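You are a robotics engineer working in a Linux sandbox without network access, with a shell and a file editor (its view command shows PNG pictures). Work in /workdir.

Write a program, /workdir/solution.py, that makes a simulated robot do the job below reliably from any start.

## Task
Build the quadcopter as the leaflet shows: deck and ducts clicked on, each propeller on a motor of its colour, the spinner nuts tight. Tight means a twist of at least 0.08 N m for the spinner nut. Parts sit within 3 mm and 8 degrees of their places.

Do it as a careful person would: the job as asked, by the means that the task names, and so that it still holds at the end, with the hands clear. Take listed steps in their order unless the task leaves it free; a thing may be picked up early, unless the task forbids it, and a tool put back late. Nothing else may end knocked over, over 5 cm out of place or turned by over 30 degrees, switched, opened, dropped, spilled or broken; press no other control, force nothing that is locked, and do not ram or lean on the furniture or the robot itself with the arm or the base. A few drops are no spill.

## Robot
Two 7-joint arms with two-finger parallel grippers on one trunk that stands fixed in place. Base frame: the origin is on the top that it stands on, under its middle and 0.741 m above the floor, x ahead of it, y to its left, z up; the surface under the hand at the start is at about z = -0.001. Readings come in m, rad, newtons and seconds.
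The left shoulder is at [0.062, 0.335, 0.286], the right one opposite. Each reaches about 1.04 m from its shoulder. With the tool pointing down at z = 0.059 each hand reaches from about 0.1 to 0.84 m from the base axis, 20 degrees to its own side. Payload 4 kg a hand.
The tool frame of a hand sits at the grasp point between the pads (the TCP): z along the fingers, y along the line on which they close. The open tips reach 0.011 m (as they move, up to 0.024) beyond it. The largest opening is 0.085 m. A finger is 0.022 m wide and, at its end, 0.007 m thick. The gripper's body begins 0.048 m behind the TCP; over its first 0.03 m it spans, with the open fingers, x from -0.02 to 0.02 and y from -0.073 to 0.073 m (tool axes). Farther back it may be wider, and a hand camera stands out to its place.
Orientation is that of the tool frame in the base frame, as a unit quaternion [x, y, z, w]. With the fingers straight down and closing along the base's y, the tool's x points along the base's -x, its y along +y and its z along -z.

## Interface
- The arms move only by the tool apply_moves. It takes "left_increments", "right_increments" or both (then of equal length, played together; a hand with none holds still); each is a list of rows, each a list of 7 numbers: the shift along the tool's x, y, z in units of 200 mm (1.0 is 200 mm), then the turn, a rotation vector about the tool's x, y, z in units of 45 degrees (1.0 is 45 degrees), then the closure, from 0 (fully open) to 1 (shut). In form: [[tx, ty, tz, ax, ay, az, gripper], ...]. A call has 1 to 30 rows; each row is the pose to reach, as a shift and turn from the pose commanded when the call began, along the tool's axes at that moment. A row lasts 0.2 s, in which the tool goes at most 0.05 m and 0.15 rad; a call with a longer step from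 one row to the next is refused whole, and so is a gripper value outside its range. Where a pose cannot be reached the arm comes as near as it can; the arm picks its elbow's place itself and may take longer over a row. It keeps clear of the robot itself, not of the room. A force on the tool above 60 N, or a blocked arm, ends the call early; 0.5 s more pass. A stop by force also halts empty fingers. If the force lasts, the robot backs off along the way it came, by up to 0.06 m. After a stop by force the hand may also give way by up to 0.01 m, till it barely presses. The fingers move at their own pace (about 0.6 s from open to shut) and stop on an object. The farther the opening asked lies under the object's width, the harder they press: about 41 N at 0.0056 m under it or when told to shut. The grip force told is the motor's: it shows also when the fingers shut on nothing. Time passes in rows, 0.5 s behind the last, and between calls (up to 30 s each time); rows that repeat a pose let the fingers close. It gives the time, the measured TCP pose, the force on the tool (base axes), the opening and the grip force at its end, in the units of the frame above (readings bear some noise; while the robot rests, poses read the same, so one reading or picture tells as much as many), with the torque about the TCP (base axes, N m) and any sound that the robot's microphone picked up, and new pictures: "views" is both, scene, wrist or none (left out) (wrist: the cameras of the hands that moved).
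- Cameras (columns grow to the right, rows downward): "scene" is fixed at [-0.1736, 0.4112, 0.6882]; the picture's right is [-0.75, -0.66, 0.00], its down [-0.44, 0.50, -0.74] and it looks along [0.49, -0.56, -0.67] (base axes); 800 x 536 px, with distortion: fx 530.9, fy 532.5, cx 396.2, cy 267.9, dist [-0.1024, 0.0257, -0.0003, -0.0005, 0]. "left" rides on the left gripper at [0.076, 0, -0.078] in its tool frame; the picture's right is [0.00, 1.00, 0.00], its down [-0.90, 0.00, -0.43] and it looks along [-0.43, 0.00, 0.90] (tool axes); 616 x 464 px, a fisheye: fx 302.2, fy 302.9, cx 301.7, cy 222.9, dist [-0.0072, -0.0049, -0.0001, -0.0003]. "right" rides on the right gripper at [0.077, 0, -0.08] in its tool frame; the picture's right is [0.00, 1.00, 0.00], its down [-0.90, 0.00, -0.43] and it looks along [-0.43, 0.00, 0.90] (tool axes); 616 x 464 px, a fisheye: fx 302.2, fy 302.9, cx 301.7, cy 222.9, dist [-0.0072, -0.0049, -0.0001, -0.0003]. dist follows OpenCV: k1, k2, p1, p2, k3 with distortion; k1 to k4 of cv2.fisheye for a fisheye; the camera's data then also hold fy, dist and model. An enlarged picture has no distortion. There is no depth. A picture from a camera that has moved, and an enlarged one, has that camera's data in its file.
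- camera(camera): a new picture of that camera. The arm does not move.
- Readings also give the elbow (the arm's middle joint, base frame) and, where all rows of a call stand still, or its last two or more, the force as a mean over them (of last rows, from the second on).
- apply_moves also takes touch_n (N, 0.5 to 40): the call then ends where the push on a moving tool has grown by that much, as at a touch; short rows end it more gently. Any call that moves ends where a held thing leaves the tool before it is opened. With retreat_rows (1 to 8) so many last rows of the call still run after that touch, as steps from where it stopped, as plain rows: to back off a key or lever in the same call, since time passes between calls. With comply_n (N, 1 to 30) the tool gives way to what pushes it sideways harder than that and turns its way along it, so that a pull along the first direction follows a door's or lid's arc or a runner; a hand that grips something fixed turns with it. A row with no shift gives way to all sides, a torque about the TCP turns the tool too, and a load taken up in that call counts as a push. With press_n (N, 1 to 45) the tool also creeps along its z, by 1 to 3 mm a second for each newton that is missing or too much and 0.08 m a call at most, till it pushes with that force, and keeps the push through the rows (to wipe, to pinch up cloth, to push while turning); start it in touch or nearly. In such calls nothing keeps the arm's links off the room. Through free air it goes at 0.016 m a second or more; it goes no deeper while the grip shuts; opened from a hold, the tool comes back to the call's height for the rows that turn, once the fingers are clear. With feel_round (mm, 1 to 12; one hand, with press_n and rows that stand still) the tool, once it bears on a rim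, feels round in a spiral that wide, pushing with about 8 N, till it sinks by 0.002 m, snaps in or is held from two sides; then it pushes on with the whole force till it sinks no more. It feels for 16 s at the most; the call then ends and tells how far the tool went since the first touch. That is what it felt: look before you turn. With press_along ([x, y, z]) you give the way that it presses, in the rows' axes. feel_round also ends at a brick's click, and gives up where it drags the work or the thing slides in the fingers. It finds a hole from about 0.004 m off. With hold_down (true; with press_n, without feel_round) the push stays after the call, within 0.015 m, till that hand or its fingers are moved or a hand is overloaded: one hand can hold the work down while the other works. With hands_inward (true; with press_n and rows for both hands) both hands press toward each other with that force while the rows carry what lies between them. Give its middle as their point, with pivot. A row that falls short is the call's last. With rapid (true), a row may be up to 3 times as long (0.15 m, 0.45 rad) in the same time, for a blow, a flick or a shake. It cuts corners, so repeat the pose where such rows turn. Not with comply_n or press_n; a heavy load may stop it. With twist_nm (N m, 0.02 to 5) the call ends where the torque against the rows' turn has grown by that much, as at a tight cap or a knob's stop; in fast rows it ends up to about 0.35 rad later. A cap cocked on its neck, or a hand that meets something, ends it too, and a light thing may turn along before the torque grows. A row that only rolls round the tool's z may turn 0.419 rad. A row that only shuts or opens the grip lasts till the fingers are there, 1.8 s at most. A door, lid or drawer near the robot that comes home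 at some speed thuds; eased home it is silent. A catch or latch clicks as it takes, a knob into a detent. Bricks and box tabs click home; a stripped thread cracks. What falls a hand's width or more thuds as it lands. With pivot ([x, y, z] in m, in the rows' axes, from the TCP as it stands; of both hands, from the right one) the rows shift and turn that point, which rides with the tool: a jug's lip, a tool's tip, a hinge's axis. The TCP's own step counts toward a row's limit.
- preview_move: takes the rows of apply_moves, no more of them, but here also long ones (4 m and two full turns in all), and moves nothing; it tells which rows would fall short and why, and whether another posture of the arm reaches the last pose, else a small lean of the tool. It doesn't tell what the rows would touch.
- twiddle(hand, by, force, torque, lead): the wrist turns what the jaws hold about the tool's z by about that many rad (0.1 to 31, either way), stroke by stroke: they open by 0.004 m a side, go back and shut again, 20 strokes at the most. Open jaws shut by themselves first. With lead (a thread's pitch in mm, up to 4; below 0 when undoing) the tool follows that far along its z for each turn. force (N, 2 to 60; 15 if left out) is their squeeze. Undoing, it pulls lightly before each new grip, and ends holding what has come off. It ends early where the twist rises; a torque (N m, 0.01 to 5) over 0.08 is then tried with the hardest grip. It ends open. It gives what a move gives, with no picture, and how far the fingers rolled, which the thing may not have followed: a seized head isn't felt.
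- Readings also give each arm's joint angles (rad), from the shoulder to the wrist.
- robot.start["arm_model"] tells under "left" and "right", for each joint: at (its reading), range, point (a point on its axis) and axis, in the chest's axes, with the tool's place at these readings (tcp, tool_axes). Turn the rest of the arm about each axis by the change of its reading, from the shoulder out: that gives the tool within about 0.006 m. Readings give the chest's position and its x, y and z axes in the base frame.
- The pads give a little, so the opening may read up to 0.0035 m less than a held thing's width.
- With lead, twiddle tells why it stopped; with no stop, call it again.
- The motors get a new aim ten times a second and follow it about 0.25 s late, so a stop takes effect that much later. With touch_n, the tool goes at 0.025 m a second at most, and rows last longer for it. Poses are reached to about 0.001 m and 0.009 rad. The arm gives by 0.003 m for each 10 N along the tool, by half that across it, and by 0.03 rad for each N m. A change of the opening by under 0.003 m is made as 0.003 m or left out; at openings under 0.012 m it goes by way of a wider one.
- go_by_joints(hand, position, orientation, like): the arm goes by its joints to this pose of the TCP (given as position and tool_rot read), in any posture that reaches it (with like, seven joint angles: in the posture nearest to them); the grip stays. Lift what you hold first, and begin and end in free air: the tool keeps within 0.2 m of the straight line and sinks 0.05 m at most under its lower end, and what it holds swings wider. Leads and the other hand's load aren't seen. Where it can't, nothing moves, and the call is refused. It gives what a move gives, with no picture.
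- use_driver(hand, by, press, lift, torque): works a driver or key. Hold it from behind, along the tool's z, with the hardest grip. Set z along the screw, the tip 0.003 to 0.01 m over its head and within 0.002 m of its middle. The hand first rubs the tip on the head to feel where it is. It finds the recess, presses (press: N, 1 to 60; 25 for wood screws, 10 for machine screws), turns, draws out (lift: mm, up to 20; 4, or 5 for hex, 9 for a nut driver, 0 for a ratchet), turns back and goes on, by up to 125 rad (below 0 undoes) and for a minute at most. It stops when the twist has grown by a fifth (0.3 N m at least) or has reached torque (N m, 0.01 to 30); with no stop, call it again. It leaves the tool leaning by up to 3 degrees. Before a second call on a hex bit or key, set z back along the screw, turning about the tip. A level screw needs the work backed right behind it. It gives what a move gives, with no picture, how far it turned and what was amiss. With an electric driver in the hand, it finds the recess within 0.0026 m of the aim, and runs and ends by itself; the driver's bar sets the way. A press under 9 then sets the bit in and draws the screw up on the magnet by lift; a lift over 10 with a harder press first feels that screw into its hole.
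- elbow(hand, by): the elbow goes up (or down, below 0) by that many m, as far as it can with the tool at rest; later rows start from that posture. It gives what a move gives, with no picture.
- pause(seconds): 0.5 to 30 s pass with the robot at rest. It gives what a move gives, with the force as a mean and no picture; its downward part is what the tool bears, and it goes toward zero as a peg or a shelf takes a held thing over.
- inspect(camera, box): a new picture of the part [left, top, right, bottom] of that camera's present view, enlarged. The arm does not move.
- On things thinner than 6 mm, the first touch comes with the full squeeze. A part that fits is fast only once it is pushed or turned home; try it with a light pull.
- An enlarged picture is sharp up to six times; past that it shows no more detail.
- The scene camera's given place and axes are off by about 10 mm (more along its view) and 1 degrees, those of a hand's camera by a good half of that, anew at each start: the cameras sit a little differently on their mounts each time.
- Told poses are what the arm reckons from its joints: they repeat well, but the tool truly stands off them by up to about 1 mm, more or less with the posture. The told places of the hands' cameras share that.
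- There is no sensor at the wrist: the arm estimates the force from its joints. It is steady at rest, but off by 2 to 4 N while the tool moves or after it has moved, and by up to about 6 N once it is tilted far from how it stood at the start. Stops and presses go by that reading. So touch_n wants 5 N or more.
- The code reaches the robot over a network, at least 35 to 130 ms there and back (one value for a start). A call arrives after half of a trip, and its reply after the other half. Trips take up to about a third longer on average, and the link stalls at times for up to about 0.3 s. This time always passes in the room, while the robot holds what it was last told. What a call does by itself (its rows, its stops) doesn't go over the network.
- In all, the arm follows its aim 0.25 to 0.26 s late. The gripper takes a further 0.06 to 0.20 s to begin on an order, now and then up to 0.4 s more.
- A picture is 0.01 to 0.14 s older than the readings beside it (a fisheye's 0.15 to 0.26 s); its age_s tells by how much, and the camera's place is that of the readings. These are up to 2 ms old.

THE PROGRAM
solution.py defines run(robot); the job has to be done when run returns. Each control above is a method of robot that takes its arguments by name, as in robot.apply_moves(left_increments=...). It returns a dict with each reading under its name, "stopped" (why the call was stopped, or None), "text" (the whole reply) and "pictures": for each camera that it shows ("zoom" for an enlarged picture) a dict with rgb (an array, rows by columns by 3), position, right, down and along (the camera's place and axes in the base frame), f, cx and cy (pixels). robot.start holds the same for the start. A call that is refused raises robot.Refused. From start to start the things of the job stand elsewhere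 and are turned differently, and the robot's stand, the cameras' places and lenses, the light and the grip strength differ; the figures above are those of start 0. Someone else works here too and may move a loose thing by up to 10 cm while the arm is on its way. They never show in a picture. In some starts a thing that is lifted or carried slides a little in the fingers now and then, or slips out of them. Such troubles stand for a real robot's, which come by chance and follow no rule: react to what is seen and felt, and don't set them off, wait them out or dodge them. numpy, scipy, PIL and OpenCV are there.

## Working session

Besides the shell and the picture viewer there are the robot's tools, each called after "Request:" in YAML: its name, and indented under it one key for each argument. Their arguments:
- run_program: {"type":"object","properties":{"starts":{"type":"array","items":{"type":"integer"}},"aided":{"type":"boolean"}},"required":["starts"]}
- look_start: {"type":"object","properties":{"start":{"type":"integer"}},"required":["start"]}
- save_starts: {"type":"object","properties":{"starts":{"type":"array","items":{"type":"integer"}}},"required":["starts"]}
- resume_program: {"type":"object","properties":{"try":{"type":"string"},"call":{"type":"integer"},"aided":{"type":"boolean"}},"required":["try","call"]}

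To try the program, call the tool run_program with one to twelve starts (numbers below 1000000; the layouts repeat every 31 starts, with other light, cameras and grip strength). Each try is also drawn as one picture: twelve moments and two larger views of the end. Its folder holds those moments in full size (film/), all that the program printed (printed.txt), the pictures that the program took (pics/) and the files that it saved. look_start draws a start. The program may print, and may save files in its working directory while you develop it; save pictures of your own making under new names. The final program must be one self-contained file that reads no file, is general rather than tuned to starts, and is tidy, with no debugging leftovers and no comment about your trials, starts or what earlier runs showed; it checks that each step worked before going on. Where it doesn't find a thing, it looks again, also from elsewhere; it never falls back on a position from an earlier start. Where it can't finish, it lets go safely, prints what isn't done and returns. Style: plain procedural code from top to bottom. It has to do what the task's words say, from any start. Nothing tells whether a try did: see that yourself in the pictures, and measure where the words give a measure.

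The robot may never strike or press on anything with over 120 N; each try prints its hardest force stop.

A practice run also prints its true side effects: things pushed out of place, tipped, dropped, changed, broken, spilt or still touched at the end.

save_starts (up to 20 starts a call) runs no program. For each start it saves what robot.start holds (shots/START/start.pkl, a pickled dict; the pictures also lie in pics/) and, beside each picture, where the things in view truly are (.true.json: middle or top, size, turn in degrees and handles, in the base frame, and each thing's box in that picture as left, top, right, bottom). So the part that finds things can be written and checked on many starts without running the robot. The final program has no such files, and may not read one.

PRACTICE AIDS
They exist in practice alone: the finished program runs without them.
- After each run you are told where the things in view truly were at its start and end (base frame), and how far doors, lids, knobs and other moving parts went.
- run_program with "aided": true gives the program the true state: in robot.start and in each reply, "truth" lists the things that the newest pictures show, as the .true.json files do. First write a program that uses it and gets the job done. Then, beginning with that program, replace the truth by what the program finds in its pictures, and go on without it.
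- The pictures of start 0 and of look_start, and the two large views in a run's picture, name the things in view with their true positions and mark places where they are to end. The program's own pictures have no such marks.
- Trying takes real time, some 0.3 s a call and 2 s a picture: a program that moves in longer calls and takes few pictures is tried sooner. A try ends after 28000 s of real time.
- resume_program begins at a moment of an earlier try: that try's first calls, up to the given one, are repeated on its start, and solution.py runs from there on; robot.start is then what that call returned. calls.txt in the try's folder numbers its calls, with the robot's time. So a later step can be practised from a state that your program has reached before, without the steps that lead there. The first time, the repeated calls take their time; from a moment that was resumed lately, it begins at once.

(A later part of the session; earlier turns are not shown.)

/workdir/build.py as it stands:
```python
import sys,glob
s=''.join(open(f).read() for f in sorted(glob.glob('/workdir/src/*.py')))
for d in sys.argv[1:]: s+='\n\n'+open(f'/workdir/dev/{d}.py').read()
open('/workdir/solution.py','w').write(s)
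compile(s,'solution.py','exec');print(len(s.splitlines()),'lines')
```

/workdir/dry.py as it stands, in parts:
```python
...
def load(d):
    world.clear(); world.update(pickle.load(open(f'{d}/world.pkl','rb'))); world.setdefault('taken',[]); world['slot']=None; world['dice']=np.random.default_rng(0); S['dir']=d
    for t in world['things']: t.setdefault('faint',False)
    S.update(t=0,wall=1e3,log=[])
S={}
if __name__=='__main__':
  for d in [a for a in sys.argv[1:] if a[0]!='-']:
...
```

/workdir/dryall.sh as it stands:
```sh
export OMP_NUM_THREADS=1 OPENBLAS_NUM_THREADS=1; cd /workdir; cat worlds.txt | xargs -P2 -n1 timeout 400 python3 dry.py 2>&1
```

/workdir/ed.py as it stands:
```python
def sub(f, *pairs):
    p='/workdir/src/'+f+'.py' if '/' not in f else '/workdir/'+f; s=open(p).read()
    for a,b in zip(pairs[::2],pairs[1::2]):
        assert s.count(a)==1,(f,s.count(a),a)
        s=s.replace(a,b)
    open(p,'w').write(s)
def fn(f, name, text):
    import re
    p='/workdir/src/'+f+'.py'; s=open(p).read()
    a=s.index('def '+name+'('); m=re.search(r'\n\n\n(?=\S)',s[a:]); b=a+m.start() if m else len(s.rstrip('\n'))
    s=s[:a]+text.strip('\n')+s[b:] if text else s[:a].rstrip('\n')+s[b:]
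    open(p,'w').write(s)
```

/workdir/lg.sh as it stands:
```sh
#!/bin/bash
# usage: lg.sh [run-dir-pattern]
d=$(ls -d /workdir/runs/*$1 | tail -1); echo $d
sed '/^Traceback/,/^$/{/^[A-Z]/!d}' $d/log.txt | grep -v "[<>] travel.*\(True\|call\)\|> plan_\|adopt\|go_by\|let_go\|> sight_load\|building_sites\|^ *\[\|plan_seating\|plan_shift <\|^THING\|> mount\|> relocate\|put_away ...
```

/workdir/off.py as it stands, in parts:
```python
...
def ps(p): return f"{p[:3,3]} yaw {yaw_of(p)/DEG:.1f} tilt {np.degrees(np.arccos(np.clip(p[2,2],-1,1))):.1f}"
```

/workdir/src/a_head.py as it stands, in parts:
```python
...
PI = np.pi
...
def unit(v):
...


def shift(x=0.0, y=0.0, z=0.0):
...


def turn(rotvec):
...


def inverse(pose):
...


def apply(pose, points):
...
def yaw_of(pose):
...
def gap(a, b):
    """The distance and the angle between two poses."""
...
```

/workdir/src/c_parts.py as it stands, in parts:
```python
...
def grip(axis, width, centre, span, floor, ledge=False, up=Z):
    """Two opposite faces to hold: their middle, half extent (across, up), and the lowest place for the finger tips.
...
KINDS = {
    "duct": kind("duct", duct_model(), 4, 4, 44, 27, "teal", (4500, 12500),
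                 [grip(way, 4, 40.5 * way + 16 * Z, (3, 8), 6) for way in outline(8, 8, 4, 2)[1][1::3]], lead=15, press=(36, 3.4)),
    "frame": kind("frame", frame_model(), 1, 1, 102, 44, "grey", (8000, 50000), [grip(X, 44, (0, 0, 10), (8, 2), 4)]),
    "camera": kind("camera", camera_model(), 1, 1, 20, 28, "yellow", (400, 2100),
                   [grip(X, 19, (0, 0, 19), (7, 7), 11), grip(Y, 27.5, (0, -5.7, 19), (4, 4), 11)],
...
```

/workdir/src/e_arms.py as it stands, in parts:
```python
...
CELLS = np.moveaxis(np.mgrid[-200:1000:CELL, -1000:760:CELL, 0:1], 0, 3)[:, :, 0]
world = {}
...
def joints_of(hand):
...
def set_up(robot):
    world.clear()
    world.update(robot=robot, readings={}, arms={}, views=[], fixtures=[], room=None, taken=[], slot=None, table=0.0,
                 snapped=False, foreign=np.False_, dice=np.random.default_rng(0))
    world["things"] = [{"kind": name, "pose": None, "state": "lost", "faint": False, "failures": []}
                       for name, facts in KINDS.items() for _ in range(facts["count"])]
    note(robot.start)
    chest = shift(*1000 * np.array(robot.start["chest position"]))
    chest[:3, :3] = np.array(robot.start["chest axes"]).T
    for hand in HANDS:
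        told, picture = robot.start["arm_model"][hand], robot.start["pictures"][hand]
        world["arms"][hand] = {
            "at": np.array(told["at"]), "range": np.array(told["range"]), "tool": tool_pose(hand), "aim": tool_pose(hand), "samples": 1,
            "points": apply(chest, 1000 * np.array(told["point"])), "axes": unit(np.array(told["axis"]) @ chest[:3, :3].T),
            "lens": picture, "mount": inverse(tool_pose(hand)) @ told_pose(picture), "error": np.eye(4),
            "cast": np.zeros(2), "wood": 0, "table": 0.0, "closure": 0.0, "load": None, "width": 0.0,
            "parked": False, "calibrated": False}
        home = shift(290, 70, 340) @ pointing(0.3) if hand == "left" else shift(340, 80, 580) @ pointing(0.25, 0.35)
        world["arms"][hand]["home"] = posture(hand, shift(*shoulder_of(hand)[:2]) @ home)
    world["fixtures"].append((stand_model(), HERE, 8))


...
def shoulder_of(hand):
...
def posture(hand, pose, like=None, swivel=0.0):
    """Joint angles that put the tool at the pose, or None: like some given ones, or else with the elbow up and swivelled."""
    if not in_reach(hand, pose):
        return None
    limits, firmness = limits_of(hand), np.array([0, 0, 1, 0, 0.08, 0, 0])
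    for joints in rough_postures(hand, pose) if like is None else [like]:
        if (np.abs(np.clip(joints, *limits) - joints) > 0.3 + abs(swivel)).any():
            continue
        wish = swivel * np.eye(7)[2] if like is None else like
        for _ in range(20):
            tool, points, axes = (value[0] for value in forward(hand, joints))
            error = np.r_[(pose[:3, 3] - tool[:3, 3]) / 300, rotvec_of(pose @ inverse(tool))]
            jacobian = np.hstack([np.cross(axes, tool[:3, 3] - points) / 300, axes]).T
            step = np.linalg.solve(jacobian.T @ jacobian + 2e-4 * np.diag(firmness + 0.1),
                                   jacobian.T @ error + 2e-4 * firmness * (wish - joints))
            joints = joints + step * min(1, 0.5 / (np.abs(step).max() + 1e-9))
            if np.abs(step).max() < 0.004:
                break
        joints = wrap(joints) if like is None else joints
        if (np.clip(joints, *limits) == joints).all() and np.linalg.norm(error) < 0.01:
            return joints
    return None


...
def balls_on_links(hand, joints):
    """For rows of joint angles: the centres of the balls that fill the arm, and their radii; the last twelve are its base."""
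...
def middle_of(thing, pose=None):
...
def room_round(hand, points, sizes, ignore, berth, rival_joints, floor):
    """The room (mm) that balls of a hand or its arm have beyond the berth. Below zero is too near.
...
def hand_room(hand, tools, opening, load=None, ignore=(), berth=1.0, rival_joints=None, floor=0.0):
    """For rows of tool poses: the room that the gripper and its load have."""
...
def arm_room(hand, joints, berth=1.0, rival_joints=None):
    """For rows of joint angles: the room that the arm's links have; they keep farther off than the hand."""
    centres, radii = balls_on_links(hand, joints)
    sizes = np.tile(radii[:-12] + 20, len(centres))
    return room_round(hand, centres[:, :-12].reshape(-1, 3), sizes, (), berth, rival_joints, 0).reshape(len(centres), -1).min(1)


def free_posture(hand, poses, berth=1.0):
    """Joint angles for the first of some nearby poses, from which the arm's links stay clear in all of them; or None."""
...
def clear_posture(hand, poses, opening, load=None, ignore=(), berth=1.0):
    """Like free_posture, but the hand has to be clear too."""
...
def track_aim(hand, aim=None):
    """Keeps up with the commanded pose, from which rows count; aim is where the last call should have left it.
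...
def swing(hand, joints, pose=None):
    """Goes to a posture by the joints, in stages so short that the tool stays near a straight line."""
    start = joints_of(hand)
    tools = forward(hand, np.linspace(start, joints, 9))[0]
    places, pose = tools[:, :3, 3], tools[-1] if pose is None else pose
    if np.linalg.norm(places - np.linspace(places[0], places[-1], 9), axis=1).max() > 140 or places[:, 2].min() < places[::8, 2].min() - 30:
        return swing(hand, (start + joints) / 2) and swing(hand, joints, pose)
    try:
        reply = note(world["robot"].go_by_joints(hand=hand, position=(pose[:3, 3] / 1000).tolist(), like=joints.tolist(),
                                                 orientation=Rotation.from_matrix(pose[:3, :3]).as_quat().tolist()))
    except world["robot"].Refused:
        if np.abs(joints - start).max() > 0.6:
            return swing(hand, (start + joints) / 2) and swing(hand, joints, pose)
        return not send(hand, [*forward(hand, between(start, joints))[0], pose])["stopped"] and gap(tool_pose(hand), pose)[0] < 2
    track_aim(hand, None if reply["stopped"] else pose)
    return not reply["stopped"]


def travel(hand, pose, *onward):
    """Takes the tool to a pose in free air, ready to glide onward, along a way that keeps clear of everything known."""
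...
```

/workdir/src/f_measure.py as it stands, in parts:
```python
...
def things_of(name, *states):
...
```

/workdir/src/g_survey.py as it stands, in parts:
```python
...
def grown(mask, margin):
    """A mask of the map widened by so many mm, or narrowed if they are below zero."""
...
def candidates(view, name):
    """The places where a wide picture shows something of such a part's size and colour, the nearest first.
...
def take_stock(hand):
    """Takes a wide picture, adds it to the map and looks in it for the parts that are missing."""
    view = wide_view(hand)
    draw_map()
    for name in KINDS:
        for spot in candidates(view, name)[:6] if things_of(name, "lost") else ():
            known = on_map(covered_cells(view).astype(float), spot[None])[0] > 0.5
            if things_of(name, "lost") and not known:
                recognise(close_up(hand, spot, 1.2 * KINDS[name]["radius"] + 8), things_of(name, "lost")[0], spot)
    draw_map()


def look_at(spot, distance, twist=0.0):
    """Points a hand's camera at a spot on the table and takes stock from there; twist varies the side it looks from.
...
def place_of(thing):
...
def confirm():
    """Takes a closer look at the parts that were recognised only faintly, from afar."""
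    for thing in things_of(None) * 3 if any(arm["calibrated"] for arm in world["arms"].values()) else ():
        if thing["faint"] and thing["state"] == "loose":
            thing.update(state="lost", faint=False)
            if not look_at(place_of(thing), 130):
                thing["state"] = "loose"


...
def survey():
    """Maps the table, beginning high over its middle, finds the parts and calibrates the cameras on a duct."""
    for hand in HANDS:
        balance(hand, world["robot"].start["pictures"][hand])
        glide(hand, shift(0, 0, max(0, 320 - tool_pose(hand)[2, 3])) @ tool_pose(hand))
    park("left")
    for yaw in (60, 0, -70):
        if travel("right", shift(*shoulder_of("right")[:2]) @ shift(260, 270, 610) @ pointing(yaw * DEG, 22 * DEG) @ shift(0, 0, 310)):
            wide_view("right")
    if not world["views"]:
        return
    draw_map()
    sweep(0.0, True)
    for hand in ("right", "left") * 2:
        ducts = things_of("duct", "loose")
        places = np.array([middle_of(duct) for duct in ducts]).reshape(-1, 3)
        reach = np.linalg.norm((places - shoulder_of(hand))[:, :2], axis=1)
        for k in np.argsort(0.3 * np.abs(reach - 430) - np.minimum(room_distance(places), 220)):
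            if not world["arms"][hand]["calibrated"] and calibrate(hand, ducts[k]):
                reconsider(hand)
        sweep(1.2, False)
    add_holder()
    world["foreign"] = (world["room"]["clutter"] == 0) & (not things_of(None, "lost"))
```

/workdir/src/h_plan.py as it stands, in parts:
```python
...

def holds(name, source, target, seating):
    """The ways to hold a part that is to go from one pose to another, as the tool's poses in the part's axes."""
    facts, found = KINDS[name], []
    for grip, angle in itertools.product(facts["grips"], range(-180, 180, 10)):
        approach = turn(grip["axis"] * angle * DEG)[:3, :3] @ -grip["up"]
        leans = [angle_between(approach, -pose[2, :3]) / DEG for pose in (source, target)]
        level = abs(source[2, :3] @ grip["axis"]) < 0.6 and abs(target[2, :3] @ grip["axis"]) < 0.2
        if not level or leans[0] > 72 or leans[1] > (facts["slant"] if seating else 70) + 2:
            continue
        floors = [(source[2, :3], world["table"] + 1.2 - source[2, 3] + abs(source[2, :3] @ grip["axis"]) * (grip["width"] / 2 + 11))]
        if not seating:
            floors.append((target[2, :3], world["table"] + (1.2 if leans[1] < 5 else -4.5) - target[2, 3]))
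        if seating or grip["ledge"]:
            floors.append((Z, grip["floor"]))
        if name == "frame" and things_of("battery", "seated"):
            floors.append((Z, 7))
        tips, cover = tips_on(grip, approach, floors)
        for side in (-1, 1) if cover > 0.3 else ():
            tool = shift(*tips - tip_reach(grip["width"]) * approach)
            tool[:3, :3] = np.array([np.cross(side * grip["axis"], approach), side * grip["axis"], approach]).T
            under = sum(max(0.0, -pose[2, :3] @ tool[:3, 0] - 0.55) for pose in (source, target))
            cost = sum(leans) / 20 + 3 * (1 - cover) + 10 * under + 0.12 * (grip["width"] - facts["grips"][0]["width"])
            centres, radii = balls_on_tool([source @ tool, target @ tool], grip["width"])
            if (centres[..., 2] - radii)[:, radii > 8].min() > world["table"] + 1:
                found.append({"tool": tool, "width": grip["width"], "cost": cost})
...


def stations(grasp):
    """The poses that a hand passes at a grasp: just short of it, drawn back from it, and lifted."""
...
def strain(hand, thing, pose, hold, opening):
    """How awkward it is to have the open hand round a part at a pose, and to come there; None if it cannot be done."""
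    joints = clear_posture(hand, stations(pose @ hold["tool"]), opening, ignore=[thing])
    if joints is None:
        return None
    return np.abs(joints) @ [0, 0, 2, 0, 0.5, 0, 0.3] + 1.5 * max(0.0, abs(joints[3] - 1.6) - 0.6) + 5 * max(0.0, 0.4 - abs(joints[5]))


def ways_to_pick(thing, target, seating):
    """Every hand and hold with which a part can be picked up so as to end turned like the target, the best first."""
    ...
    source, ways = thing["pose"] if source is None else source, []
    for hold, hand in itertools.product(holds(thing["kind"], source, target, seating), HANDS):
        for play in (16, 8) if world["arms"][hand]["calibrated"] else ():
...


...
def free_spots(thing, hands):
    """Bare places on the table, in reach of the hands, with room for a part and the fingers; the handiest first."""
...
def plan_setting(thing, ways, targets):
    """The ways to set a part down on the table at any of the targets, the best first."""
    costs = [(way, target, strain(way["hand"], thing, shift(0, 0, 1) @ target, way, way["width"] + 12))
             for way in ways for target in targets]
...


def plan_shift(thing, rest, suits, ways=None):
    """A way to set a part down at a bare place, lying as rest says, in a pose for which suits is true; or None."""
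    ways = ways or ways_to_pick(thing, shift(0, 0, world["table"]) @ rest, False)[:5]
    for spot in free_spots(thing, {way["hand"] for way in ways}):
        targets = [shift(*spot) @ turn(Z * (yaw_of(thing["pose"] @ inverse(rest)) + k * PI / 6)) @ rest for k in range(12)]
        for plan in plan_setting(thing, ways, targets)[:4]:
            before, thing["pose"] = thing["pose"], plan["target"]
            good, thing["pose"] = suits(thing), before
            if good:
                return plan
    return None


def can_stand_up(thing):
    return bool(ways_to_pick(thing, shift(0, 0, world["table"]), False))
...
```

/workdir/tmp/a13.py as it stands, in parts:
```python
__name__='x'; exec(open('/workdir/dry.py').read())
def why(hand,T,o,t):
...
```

```bash
cd /workdir && cat > tmp/e.py <<'E'
exec(open('/workdir/ed.py').read())
sub('g_survey','''    world["foreign"] = (world["room"]["clutter"] == 0) & (not things_of(None, "lost"))''',
'''    if not things_of(None, "lost"):
        leftmost = max(middle_of(thing)[1] for thing in things_of(None))
        world["foreign"] = grown(world["room"]["clutter"] == 0, 8) | (CELLS[..., 1] > max(leftmost, 200) + 250)''',
'candidates(view, name)[:6]','candidates(view, name)[:8]',
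'''            if not look_at(place_of(thing), 130):''','''            if not (look_at(place_of(thing), 130) or look_at(place_of(thing), 220)):''')
sub('h_plan','''def holds(name, source, target, seating):
    """The ways to hold a part that is to go from one pose to another, as the tool's poses in the part's axes."""
    facts, found = KINDS[name], []
''','''def holds(thing, source, target, seating):
    """The ways to hold a part that is to go from one pose to another, as the tool's poses in the part's axes."""
    name, room, shyness = thing["kind"], world["room"], 1 + min(len(thing["failures"]), 4)
    facts, found = KINDS[name], []
    bounds = (Z, world["table"] + 1.2), (room["axes"][:, 1], room["right"] + shyness), (-room["axes"][:, 0], shyness - room["back"])
''','''        floors = [(source[2, :3], world["table"] + 1.2 - source[2, 3] + abs(source[2, :3] @ grip["axis"]) * (grip["width"] / 2 + 11))]
''','''        floors = [(way @ source[:3, :3], level - way @ source[:3, 3] + abs(way @ source[:3, :3] @ grip["axis"]) * (grip["width"] / 2 + 11))
                  for way, level in bounds]
''','''        level = abs(source[2, :3] @ grip["axis"]) < 0.6 and abs(target[2, :3] @ grip["axis"]) < 0.2
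        if not level or''','''        even = abs(source[2, :3] @ grip["axis"]) < 0.6 and abs(target[2, :3] @ grip["axis"]) < 0.2
        if not even or''','3 * (1 - cover)','6 * (1 - cover)','holds(thing["kind"], source','holds(thing, source',
'''    joints = clear_posture(hand, stations(pose @ hold["tool"]), opening, ignore=[thing])
    if joints is None:
''','''    grasp = pose @ hold["tool"]
    joints = clear_posture(hand, stations(grasp), opening, ignore=[thing])
    if joints is None or hand_room(hand, [grasp @ shift(0, 0, -back) for back in range(3, 40, 3)], opening, ignore=[thing]).min() < 0:
''')
sub('./dry.py',"world.setdefault('taken',[]);","world.setdefault('taken',[]); world.setdefault('foreign',np.False_);")
E
python3 tmp/e.py; ./lg.sh 025_start13 | grep "> pick" | cut -c1-200 | tail -9; ./lg.sh 025_start6 | grep -B4 -A2 "pick False" | cut -c1-200; export OMP_NUM_THREADS=1; (timeout 500 python3 dry.py runs/025_start13 -v | grep "nut\|ok" | cut -c1-220) & (timeout 500 python3 dry.py runs/025_start20 -v | grep "nut\|ok" | cut -c1-220 > tmp/o20); wait; cat tmp/o20
```

```text
 > pick <nut loose [216.62 45.23 1.59] yaw -57.0 tilt 90.0> <plan right w16.3 o32.3 cost 6.53 hold [-15.14 -0. 22.58] yaw -180.0 tilt 150.0 target [220. 35. -7.33] yaw -117.0 tilt 0.0> [call 222 t 435
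 > pick <nut loose [362.3 136.38 0.1 ] yaw 38.6 tilt 90.0> <plan right w16.3 o32.3 cost 0.41 hold [-18.28 -0. 6. ] yaw 0.0 tilt 90.0 target [366.09 130.04 0.82] yaw 68.6 tilt 90.0> [call 246 t 486.9]
 > pick <nut loose [365.95 130.13 0.13] yaw 68.4 tilt 90.0> <plan right w16.3 o32.3 cost 0.38 hold [-18.28 -0. 6. ] yaw 0.0 tilt 90.0 target [366.07 130.05 0.82] yaw 68.4 tilt 90.0> [call 265 t 520.4]
 > pick <nut loose [366.36 130.42 0.12] yaw 67.7 tilt 90.0> <plan right w16.3 o32.3 cost 0.37 hold [-18.28 -0. 6. ] yaw 0.0 tilt 90.0 target [365.94 130.1 0.82] yaw 67.7 tilt 90.0> [call 282 t 548.7]
 > pick <nut loose [366.34 130.11 0.14] yaw 67.3 tilt 90.0> <plan right w16.3 o32.3 cost 0.37 hold [-18.28 -0. 6. ] yaw 0.0 tilt 90.0 target [365.88 130.13 0.82] yaw 67.3 tilt 90.0> [call 299 t 576.5]
 > pick <nut loose [366.55 130.19 0.08] yaw 66.6 tilt 90.0> <plan right w16.3 o32.3 cost 0.36 hold [-18.28 -0. 6. ] yaw 0.0 tilt 90.0 target [365.75 130.18 0.82] yaw 66.6 tilt 90.0> [call 316 t 603.5]
 > pick <nut loose [365.83 130.63 0.1 ] yaw 66.4 tilt 90.0> <plan right w16.3 o32.3 cost 0.35 hold [-18.28 -0. 6. ] yaw 0.0 tilt 90.0 target [365.71 130.2 0.82] yaw 66.4 tilt 90.0> [call 333 t 630.7]
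 > pick <nut loose [366.29 130.22 0.09] yaw 65.9 tilt 90.0> <plan right w16.3 o32.3 cost 0.35 hold [-18.28 -0. 6. ] yaw 0.0 tilt 90.0 target [365.63 130.23 0.82] yaw 65.9 tilt 90.0> [call 350 t 658.1]
 > pick <nut loose [366.04 129.99 0.12] yaw 65.4 tilt 90.0> <plan right w16.3 o32.3 cost 0.35 hold [-18.28 -0. 6. ] yaw 0.0 tilt 90.0 target [365.55 130.27 0.82] yaw 65.4 tilt 90.0> [call 367 t 685.9]
< relocate True (29.1s)
==== ADVANCE ['nut', 'nut']
 > pick <nut loose [ 364.97 -204.07 1.4 ] yaw -19.5 tilt 90.0> <plan right w16.3 o32.3 cost 8.41 hold [-17.47 -0. 21.71] yaw -180.0 tilt 140.0 target [370. 50. -7.19] yaw 160.5 tilt 0.0> [call 162 t 3
 fit 66 nut e0.73 c1.00 ok [ 364.8 -204.1 1.34] yaw -19.5 tilt 90.0 moved [-0.18 -0.03 -0.04]
 < pick False (8.7s)
< relocate False (8.7s)
==== ADVANCE ['nut', 'nut']
--
< relocate True (47.2s)
==== ADVANCE ['nut']
 > pick <nut loose [ 364.8 -204.1 1.34] yaw -19.5 tilt 90.0> <plan right w16.3 o32.3 cost 10.67 hold [-17.47 -0. 21.71] yaw -180.0 tilt 140.0 target [370. 50. -7.19] yaw 160.6 tilt 0.0> [call 185 t 40
 fit 71 nut e0.74 c1.00 ok [ 364.94 -204.76 1.36] yaw -19.5 tilt 90.0 moved [ 0.14 -0.67 -0.02]
 < pick False (7.9s)
< relocate False (7.9s)
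==== ADVANCE ['nut']
relocate nut right [ 300.5  -348.44    0.11] yaw -164.7 tilt 90.0 -> [400.   140.    -7.33] yaw 15.3 tilt 0.0 hold [-19.31  -0.    19.87] yaw 0.0 tilt 130.0 True
mount nut right [400.   140.    -8.07] yaw 15.3 tilt 0.0 -> [68. 50. 36.] yaw 180.0 tilt 0.0 hold [ 0.    0.   27.88] yaw 30.0 tilt 180.0 True
relocate nut left [242.25 -51.37   0.09] yaw -7.4 tilt 90.0 -> [215.98  -0.09   0.82] yaw -67.9 tilt 90.0 hold [-18.28  -0.     6.  ] yaw 0.0 tilt 90.0 True
relocate nut right [215.98  -0.09   1.57] yaw -67.9 tilt 90.0 -> [220.   -10.    -7.33] yaw -127.9 tilt 0.0 hold [-15.14  -0.    22.58] yaw -180.0 tilt 150.0 True
mount nut left [220.   -10.    -8.07] yaw -127.9 tilt 0.0 -> [-68.  50.  36.] yaw -90.0 tilt 0.0 hold [ 0.    0.   27.88] yaw 60.0 tilt 180.0 True
relocate nut left [ 537.23 -171.36    0.11] yaw 84.0 tilt 90.0 -> [423.61 133.64   0.82] yaw 143.6 tilt 90.0 hold [-18.28  -0.     6.  ] yaw -180.0 tilt 90.0 True
relocate nut right [423.61 133.64   1.57] yaw 143.6 tilt 90.0 -> [415.   140.    -7.33] yaw 23.6 tilt 0.0 hold [-19.31  -0.    19.87] yaw 0.0 tilt 130.0 True
mount nut right [415.   140.    -8.07] yaw 23.6 tilt 0.0 -> [-68. -50.  36.] yaw 30.0 tilt 0.0 hold [ 0.    0.   27.88] yaw 30.0 tilt 180.0 True
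relocate nut left [ 320.92 -192.47    0.07] yaw 93.4 tilt 90.0 -> [390.45 144.84   0.82] yaw -26.9 tilt 90.0 hold [-18.28  -0.     6.  ] yaw 0.0 tilt 90.0 True
relocate nut right [390.45 144.84   1.57] yaw -26.9 tilt 90.0 -> [400.   140.    -7.33] yaw 3.1 tilt 0.0 hold [-20.18  -0.    17.54] yaw 0.0 tilt 120.0 True
mount nut right [400.   140.    -8.07] yaw 3.1 tilt 0.0 -> [ 68. -50.  36.] yaw 60.0 tilt 0.0 hold [ 0.    0.   27.88] yaw 60.0 tilt 180.0 True
_start13   ok  cpu 52 robot 1526 wall 3 came.r boar.l r:deck.l deck.l batt.l duct.l duct.l duct.l duct.r oran.r gree.r oran.r gree.r r:nut.r nut.r r:nut.l r:nut.r nut.l r:nut.l r:nut.r nut.r r:nut.l r:nut.r nut.r nut mov
relocate nut right [ 324.64 -446.03    4.26] yaw -153.0 tilt 90.0 -> [355.   -25.    -3.96] yaw -3.0 tilt 0.0 hold [-19.31  -0.    19.87] yaw 0.0 tilt 130.0 True
mount nut left [355.   -25.    -3.88] yaw -3.0 tilt 0.0 -> [68. 50. 36.] yaw -90.0 tilt 0.0 hold [ 0.   -0.   27.88] yaw -60.0 tilt 180.0 True
relocate nut left [ 511.24 -128.77    4.24] yaw 103.7 tilt 90.0 -> [460.   -25.    -3.96] yaw 73.7 tilt 0.0 hold [-15.14  -0.    22.58] yaw -180.0 tilt 150.0 True
mount nut left [460.   -25.    -4.03] yaw 73.7 tilt 0.0 -> [-68.  50.  36.] yaw 90.0 tilt 0.0 hold [ 0.    0.   27.88] yaw -120.0 tilt 180.0 True
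relocate nut left [ 289.51 -481.81    4.29] yaw 152.4 tilt 90.0 -> [344.3  -25.26   4.19] yaw 1.4 tilt 90.0 hold [-19.94  -8.84  14.6 ] yaw -56.3 tilt 104.5 True
relocate nut left [344.3  -25.26   4.12] yaw 1.4 tilt 90.0 -> [355.   -25.    -3.96] yaw -88.6 tilt 0.0 hold [-19.31  -0.    19.87] yaw 0.0 tilt 130.0 True
mount nut left [355.   -25.    -4.03] yaw -88.6 tilt 0.0 -> [-68. -50.  36.] yaw 30.0 tilt 0.0 hold [ 0.    0.   27.88] yaw 30.0 tilt 180.0 True
relocate nut right [ 440.22 -311.06    4.29] yaw 33.7 tilt 90.0 -> [435.55 -30.02   4.19] yaw 28.0 tilt 90.0 hold [-18.28  -0.     6.  ] yaw 0.0 tilt 90.0 True
relocate nut right [435.55 -30.02   4.27] yaw 28.0 tilt 90.0 -> [435.55 -30.02   4.19] yaw 28.0 tilt 90.0 hold [-18.28  -0.     6.  ] yaw 0.0 tilt 90.0 True
relocate nut right [435.55 -30.02   4.27] yaw 28.0 tilt 90.0 -> [435.55 -30.02   4.19] yaw 28.0 tilt 90.0 hold [-18.28  -0.     6.  ] yaw 0.0 tilt 90.0 True
relocate nut right [435.55 -30.02   4.27] yaw 28.0 tilt 90.0 -> [435.55 -30.02   4.19] yaw 28.0 tilt 90.0 hold [-18.28  -0.     6.  ] yaw 0.0 tilt 90.0 True
relocate nut right [435.55 -30.02   4.27] yaw 28.0 tilt 90.0 -> [435.55 -30.02   4.19] yaw 28.0 tilt 90.0 hold [-18.28  -0.     6.  ] yaw 0.0 tilt 90.0 True
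relocate nut right [435.55 -30.02   4.27] yaw 28.0 tilt 90.0 -> [435.55 -30.02   4.19] yaw 28.0 tilt 90.0 hold [-18.28  -0.     6.  ] yaw 0.0 tilt 90.0 True
relocate nut right [435.55 -30.02   4.27] yaw 28.0 tilt 90.0 -> [435.55 -30.02   4.19] yaw 28.0 tilt 90.0 hold [-18.28  -0.     6.  ] yaw 0.0 tilt 90.0 True
relocate nut right [435.55 -30.02   4.27] yaw 28.0 tilt 90.0 -> [435.55 -30.02   4.19] yaw 28.0 tilt 90.0 hold [-18.28  -0.     6.  ] yaw 0.0 tilt 90.0 True
relocate nut right [435.55 -30.02   4.27] yaw 28.0 tilt 90.0 -> [435.55 -30.02   4.19] yaw 28.0 tilt 90.0 hold [-18.28  -0.     6.  ] yaw 0.0 tilt 90.0 True
relocate nut right [435.55 -30.02   4.27] yaw 28.0 tilt 90.0 -> [435.55 -30.02   4.19] yaw 28.0 tilt 90.0 hold [-18.28  -0.     6.  ] yaw 0.0 tilt 90.0 True
relocate nut right [435.55 -30.02   4.27] yaw 28.0 tilt 90.0 -> [435.55 -30.02   4.19] yaw 28.0 tilt 90.0 hold [-18.28  -0.     6.  ] yaw 0.0 tilt 90.0 True
relocate nut right [435.55 -30.02   4.27] yaw 28.0 tilt 90.0 -> [435.55 -30.02   4.19] yaw 28.0 tilt 90.0 hold [-18.28  -0.     6.  ] yaw 0.0 tilt 90.0 True
relocate nut right [435.55 -30.02   4.27] yaw 28.0 tilt 90.0 -> [435.55 -30.02   4.19] yaw 28.0 tilt 90.0 hold [-18.28  -0.     6.  ] yaw 0.0 tilt 90.0 True
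relocate nut right [435.55 -30.02   4.27] yaw 28.0 tilt 90.0 -> [435.55 -30.02   4.19] yaw 28.0 tilt 90.0 hold [-18.28  -0.     6.  ] yaw 0.0 tilt 90.0 True
relocate nut right [435.55 -30.02   4.27] yaw 28.0 tilt 90.0 -> [435.55 -30.02   4.19] yaw 28.0 tilt 90.0 hold [-18.28  -0.     6.  ] yaw 0.0 tilt 90.0 True
relocate nut right [435.55 -30.02   4.27] yaw 28.0 tilt 90.0 -> [435.55 -30.02   4.19] yaw 28.0 tilt 90.0 hold [-18.28  -0.     6.  ] yaw 0.0 tilt 90.0 True
relocate nut right [435.55 -30.02   4.27] yaw 28.0 tilt 90.0 -> [435.55 -30.02   4.19] yaw 28.0 tilt 90.0 hold [-18.28  -0.     6.  ] yaw 0.0 tilt 90.0 True
relocate nut right [435.55 -30.02   4.27] yaw 28.0 tilt 90.0 -> [435.55 -30.02   4.19] yaw 28.0 tilt 90.0 hold [-18.28  -0.     6.  ] yaw 0.0 tilt 90.0 True
relocate nut right [435.55 -30.02   4.27] yaw 28.0 tilt 90.0 -> [435.55 -30.02   4.19] yaw 28.0 tilt 90.0 hold [-18.28  -0.     6.  ] yaw 0.0 tilt 90.0 True
relocate nut right [435.55 -30.02   4.27] yaw 28.0 tilt 90.0 -> [435.55 -30.02   4.19] yaw 28.0 tilt 90.0 hold [-18.28  -0.     6.  ] yaw 0.0 tilt 90.0 True
relocate nut right [435.55 -30.02   4.27] yaw 28.0 tilt 90.0 -> [435.55 -30.02   4.19] yaw 28.0 tilt 90.0 hold [-18.28  -0.     6.  ] yaw 0.0 tilt 90.0 True
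relocate nut right [435.55 -30.02   4.27] yaw 28.0 tilt 90.0 -> [435.55 -30.02   4.19] yaw 28.0 tilt 90.0 hold [-18.28  -0.     6.  ] yaw 0.0 tilt 90.0 True
relocate nut right [435.55 -30.02   4.27] yaw 28.0 tilt 90.0 -> [435.55 -30.02   4.19] yaw 28.0 tilt 90.0 hold [-18.28  -0.     6.  ] yaw 0.0 tilt 90.0 True
relocate nut right [435.55 -30.02   4.27] yaw 28.0 tilt 90.0 -> [435.55 -30.02   4.19] yaw 28.0 tilt 90.0 hold [-18.28  -0.     6.  ] yaw 0.0 tilt 90.0 True
relocate nut right [435.55 -30.02   4.27] yaw 28.0 tilt 90.0 -> [435.55 -30.02   4.19] yaw 28.0 tilt 90.0 hold [-18.28  -0.     6.  ] yaw 0.0 tilt 90.0 True
relocate nut right [435.55 -30.02   4.27] yaw 28.0 tilt 90.0 -> [435.55 -30.02   4.19] yaw 28.0 tilt 90.0 hold [-18.28  -0.     6.  ] yaw 0.0 tilt 90.0 True
relocate nut right [435.55 -30.02   4.27] yaw 28.0 tilt 90.0 -> [435.55 -30.02   4.19] yaw 28.0 tilt 90.0 hold [-18.28  -0.     6.  ] yaw 0.0 tilt 90.0 True
relocate nut right [435.55 -30.02   4.27] yaw 28.0 tilt 90.0 -> [435.55 -30.02   4.19] yaw 28.0 tilt 90.0 hold [-18.28  -0.     6.  ] yaw 0.0 tilt 90.0 True
relocate nut right [435.55 -30.02   4.27] yaw 28.0 tilt 90.0 -> [435.55 -30.02   4.19] yaw 28.0 tilt 90.0 hold [-18.28  -0.     6.  ] yaw 0.0 tilt 90.0 True
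_start20   MISSING [('nut', [[436.0, -30.0]])] cpu 289 robot 1908 wall 4 came.r boar.l r:deck.l deck.l batt.r duct.l duct.r duct.l duct.r oran.l gree.l oran.r gree.r r:nut.r nut.l r:nut.l nut.l r:nut.l r:nut.l nut.l r:nu
```

```bash
cd /workdir && cat > tmp/e.py <<'E'
exec(open('/workdir/ed.py').read())
sub('h_plan','''    grasp = pose @ hold["tool"]
    joints = clear_posture(hand, stations(grasp), opening, ignore=[thing])
    if joints is None or hand_room(hand, [grasp @ shift(0, 0, -back) for''','''    poses = stations(pose @ hold["tool"])
    joints = clear_posture(hand, poses, opening, ignore=[thing])
    if joints is None or hand_room(hand, [poses[0] @ shift(0, 0, -back) for''',
'thing, shift(0, 0, 1) @ target, way','thing, shift(0, 0, 2.5) @ target, way')
fn('h_plan','plan_shift','''
def plan_shift(thing, rest, suits, ways=None):
    """A way to set a part down at a bare place, lying as rest says, in a pose for which suits is true; or None."""
    ways = ways or ways_to_pick(thing, shift(0, 0, world["table"]) @ rest, False)
    for some in filter(None, (ways[:4], ways[4:14])):
        for spot in free_spots(thing, {way["hand"] for way in some}):
            targets = [shift(*spot) @ turn(Z * (yaw_of(thing["pose"] @ inverse(rest)) + k * PI / 6)) @ rest for k in range(12)]
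            for plan in plan_setting(thing, some, [target for target in targets if max(gap(target, thing["pose"]) / np.array([20, 0.3])) > 1])[:4]:
                before, thing["pose"] = thing["pose"], plan["target"]
                good, thing["pose"] = suits(thing), before
                if good:
                    return plan
    return None
''')
E
python3 tmp/e.py; cat > tmp/a23.py <<'E'
import sys; sys.argv=['x']; exec(open('/workdir/dry.py').read().replace("__name__=='__main__'","False"))
load('runs/025_start6'); world['site']=things_of('frame')[0]['pose']
t=[t for t in things_of('nut') if abs(t['pose'][0,3]-365)<3][0]
for w in ways_to_pick(t,shift(0,0,world['table']),False):
    g=t['pose']@w['tool']; h=w['hand']; j=free_posture(h,stations(g))
    print(h,ps(w['tool']),round(w['cost'],2),hand_room(h,stations(g),w['opening'],ignore=[t]),arm_room(h,j),j, np.linalg.norm(apply(g,-309.5*Z)-shoulder_of(h)))
E
python3 tmp/a23.py
```

```text
right [-20.18  -0.    17.54] yaw 0.0 tilt 120.0 7.69 [ 5.66 42.63 25.66] [97.6] [ 0.13  0.85 -0.02  1.77 -0.27  1.01 -0.29] 472.2619929186857
right [-19.31  -0.    19.87] yaw 0.0 tilt 130.0 9.05 [ 2.31 31.76 21.99] [65.36] [ 0.09  0.96 -0.02  1.61 -0.28  1.22 -0.25] 514.5942418160779
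right [-17.47  -0.    21.71] yaw -180.0 tilt 140.0 9.57 [ 5.36 25.31 25.36] [41.38] [ 0.06  1.09 -0.02  1.45 -0.3   1.43  2.9 ] 554.3944531482655
```

```bash
cd /workdir && cat > tmp/e.py <<'E'
exec(open('/workdir/ed.py').read())
sub('e_arms','''        if (np.clip(joints, *limits) == joints).all() and np.linalg.norm(error) < 0.01:''',
'''        if np.abs(np.clip(joints, *limits) - joints).max() <= (0 if like is None else 0.025) and np.linalg.norm(error) < 0.01:''',
'''    """For rows of joint angles: the room that the arm's links have; they keep farther off than the hand."""
''','''    """For rows of joint angles: the room that the arm's links have; postures in which it has met something are barred."""
''','''    return room_round(hand, centres[:, :-12].reshape(-1, 3), sizes, (), berth, rival_joints, 0).reshape(len(centres), -1).min(1)
''','''    room = room_round(hand, centres[:, :-12].reshape(-1, 3), sizes, (), berth, rival_joints, 0).reshape(len(centres), -1)
    barred = [np.linalg.norm(centres - met, axis=2).max(1) - 50 for met in world["arms"][hand]["met"]]
    return np.min([room.min(1), *barred], axis=0)
''','''"parked": False, "calibrated": False}''','''"parked": False, "calibrated": False, "met": []}''',
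'''    track_aim(hand, None if reply["stopped"] else pose)
    return not reply["stopped"]
''','''    track_aim(hand, None if reply["stopped"] else pose)
    if reply["stopped"] and "left the tool" not in reply["stopped"]:
        world["arms"][hand]["met"].append(balls_on_links(hand, joints_of(hand) + 0.1 * unit(joints - start))[0])
    return not reply["stopped"]
''')
sub('./dry.py',"    for t in world['things']: t.setdefault('faint',False)","    for t in world['things']: t.setdefault('faint',False)\n    for a in world['arms'].values(): a.setdefault('met',[])")
E
python3 tmp/e.py; grep -h "left the tool" runs/024*/log.txt | cut -c1-330 | head -3; python3 build.py dbg; (for s in 024_start0 024_start1 025_start2 024_start3 024_start4 017_start5 025_start6 017_start7 025_start8 025_start9 020_start10 020_start11 020_start12 025_start13 025_start14 020_start15 020_start16 020_start17 020_start18 025_start19 025_start20; do echo runs/$s; done) > worlds.txt; OMP_NUM_THREADS=1 timeout 300 python3 dry.py runs/025_start20; (nohup sh dryall.sh > tmp/dry.txt 2>&1 &)
```

```text
      #187 go_by_joints  pos [354.6  95.  129.8] F [-0.2, -1.0, -0.1] M [0.09, -0.09, 0.08] open 0.0249 0.0 STOP ['heard: thud', 'stopped (left hand): the held thing left the tool; the commanded pose is now the measured one']
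      #291 apply_moves {} pos [ 209.  -185.3   37.5] F [-0.4, 0.1, 0.5] M [-0.12, 0.01, 0.1] open 0.0361 0.1 STOP ['stopped in row 3 (left hand): the held thing left the tool; the commanded pose is now the measured one']
      #332 apply_moves {} pos [ 345.1 -194.3   38.1] F [-0.7, 2.1, 1.1] M [-0.28, 0.04, 0.03] open 0.0361 0.1 STOP ['stopped in row 3 (right hand): the held thing left the tool; the commanded pose is now the measured one']
2259 lines
_start20   ok  cpu 41 robot 1568 wall 4 r:deck.l nut moves 6
```

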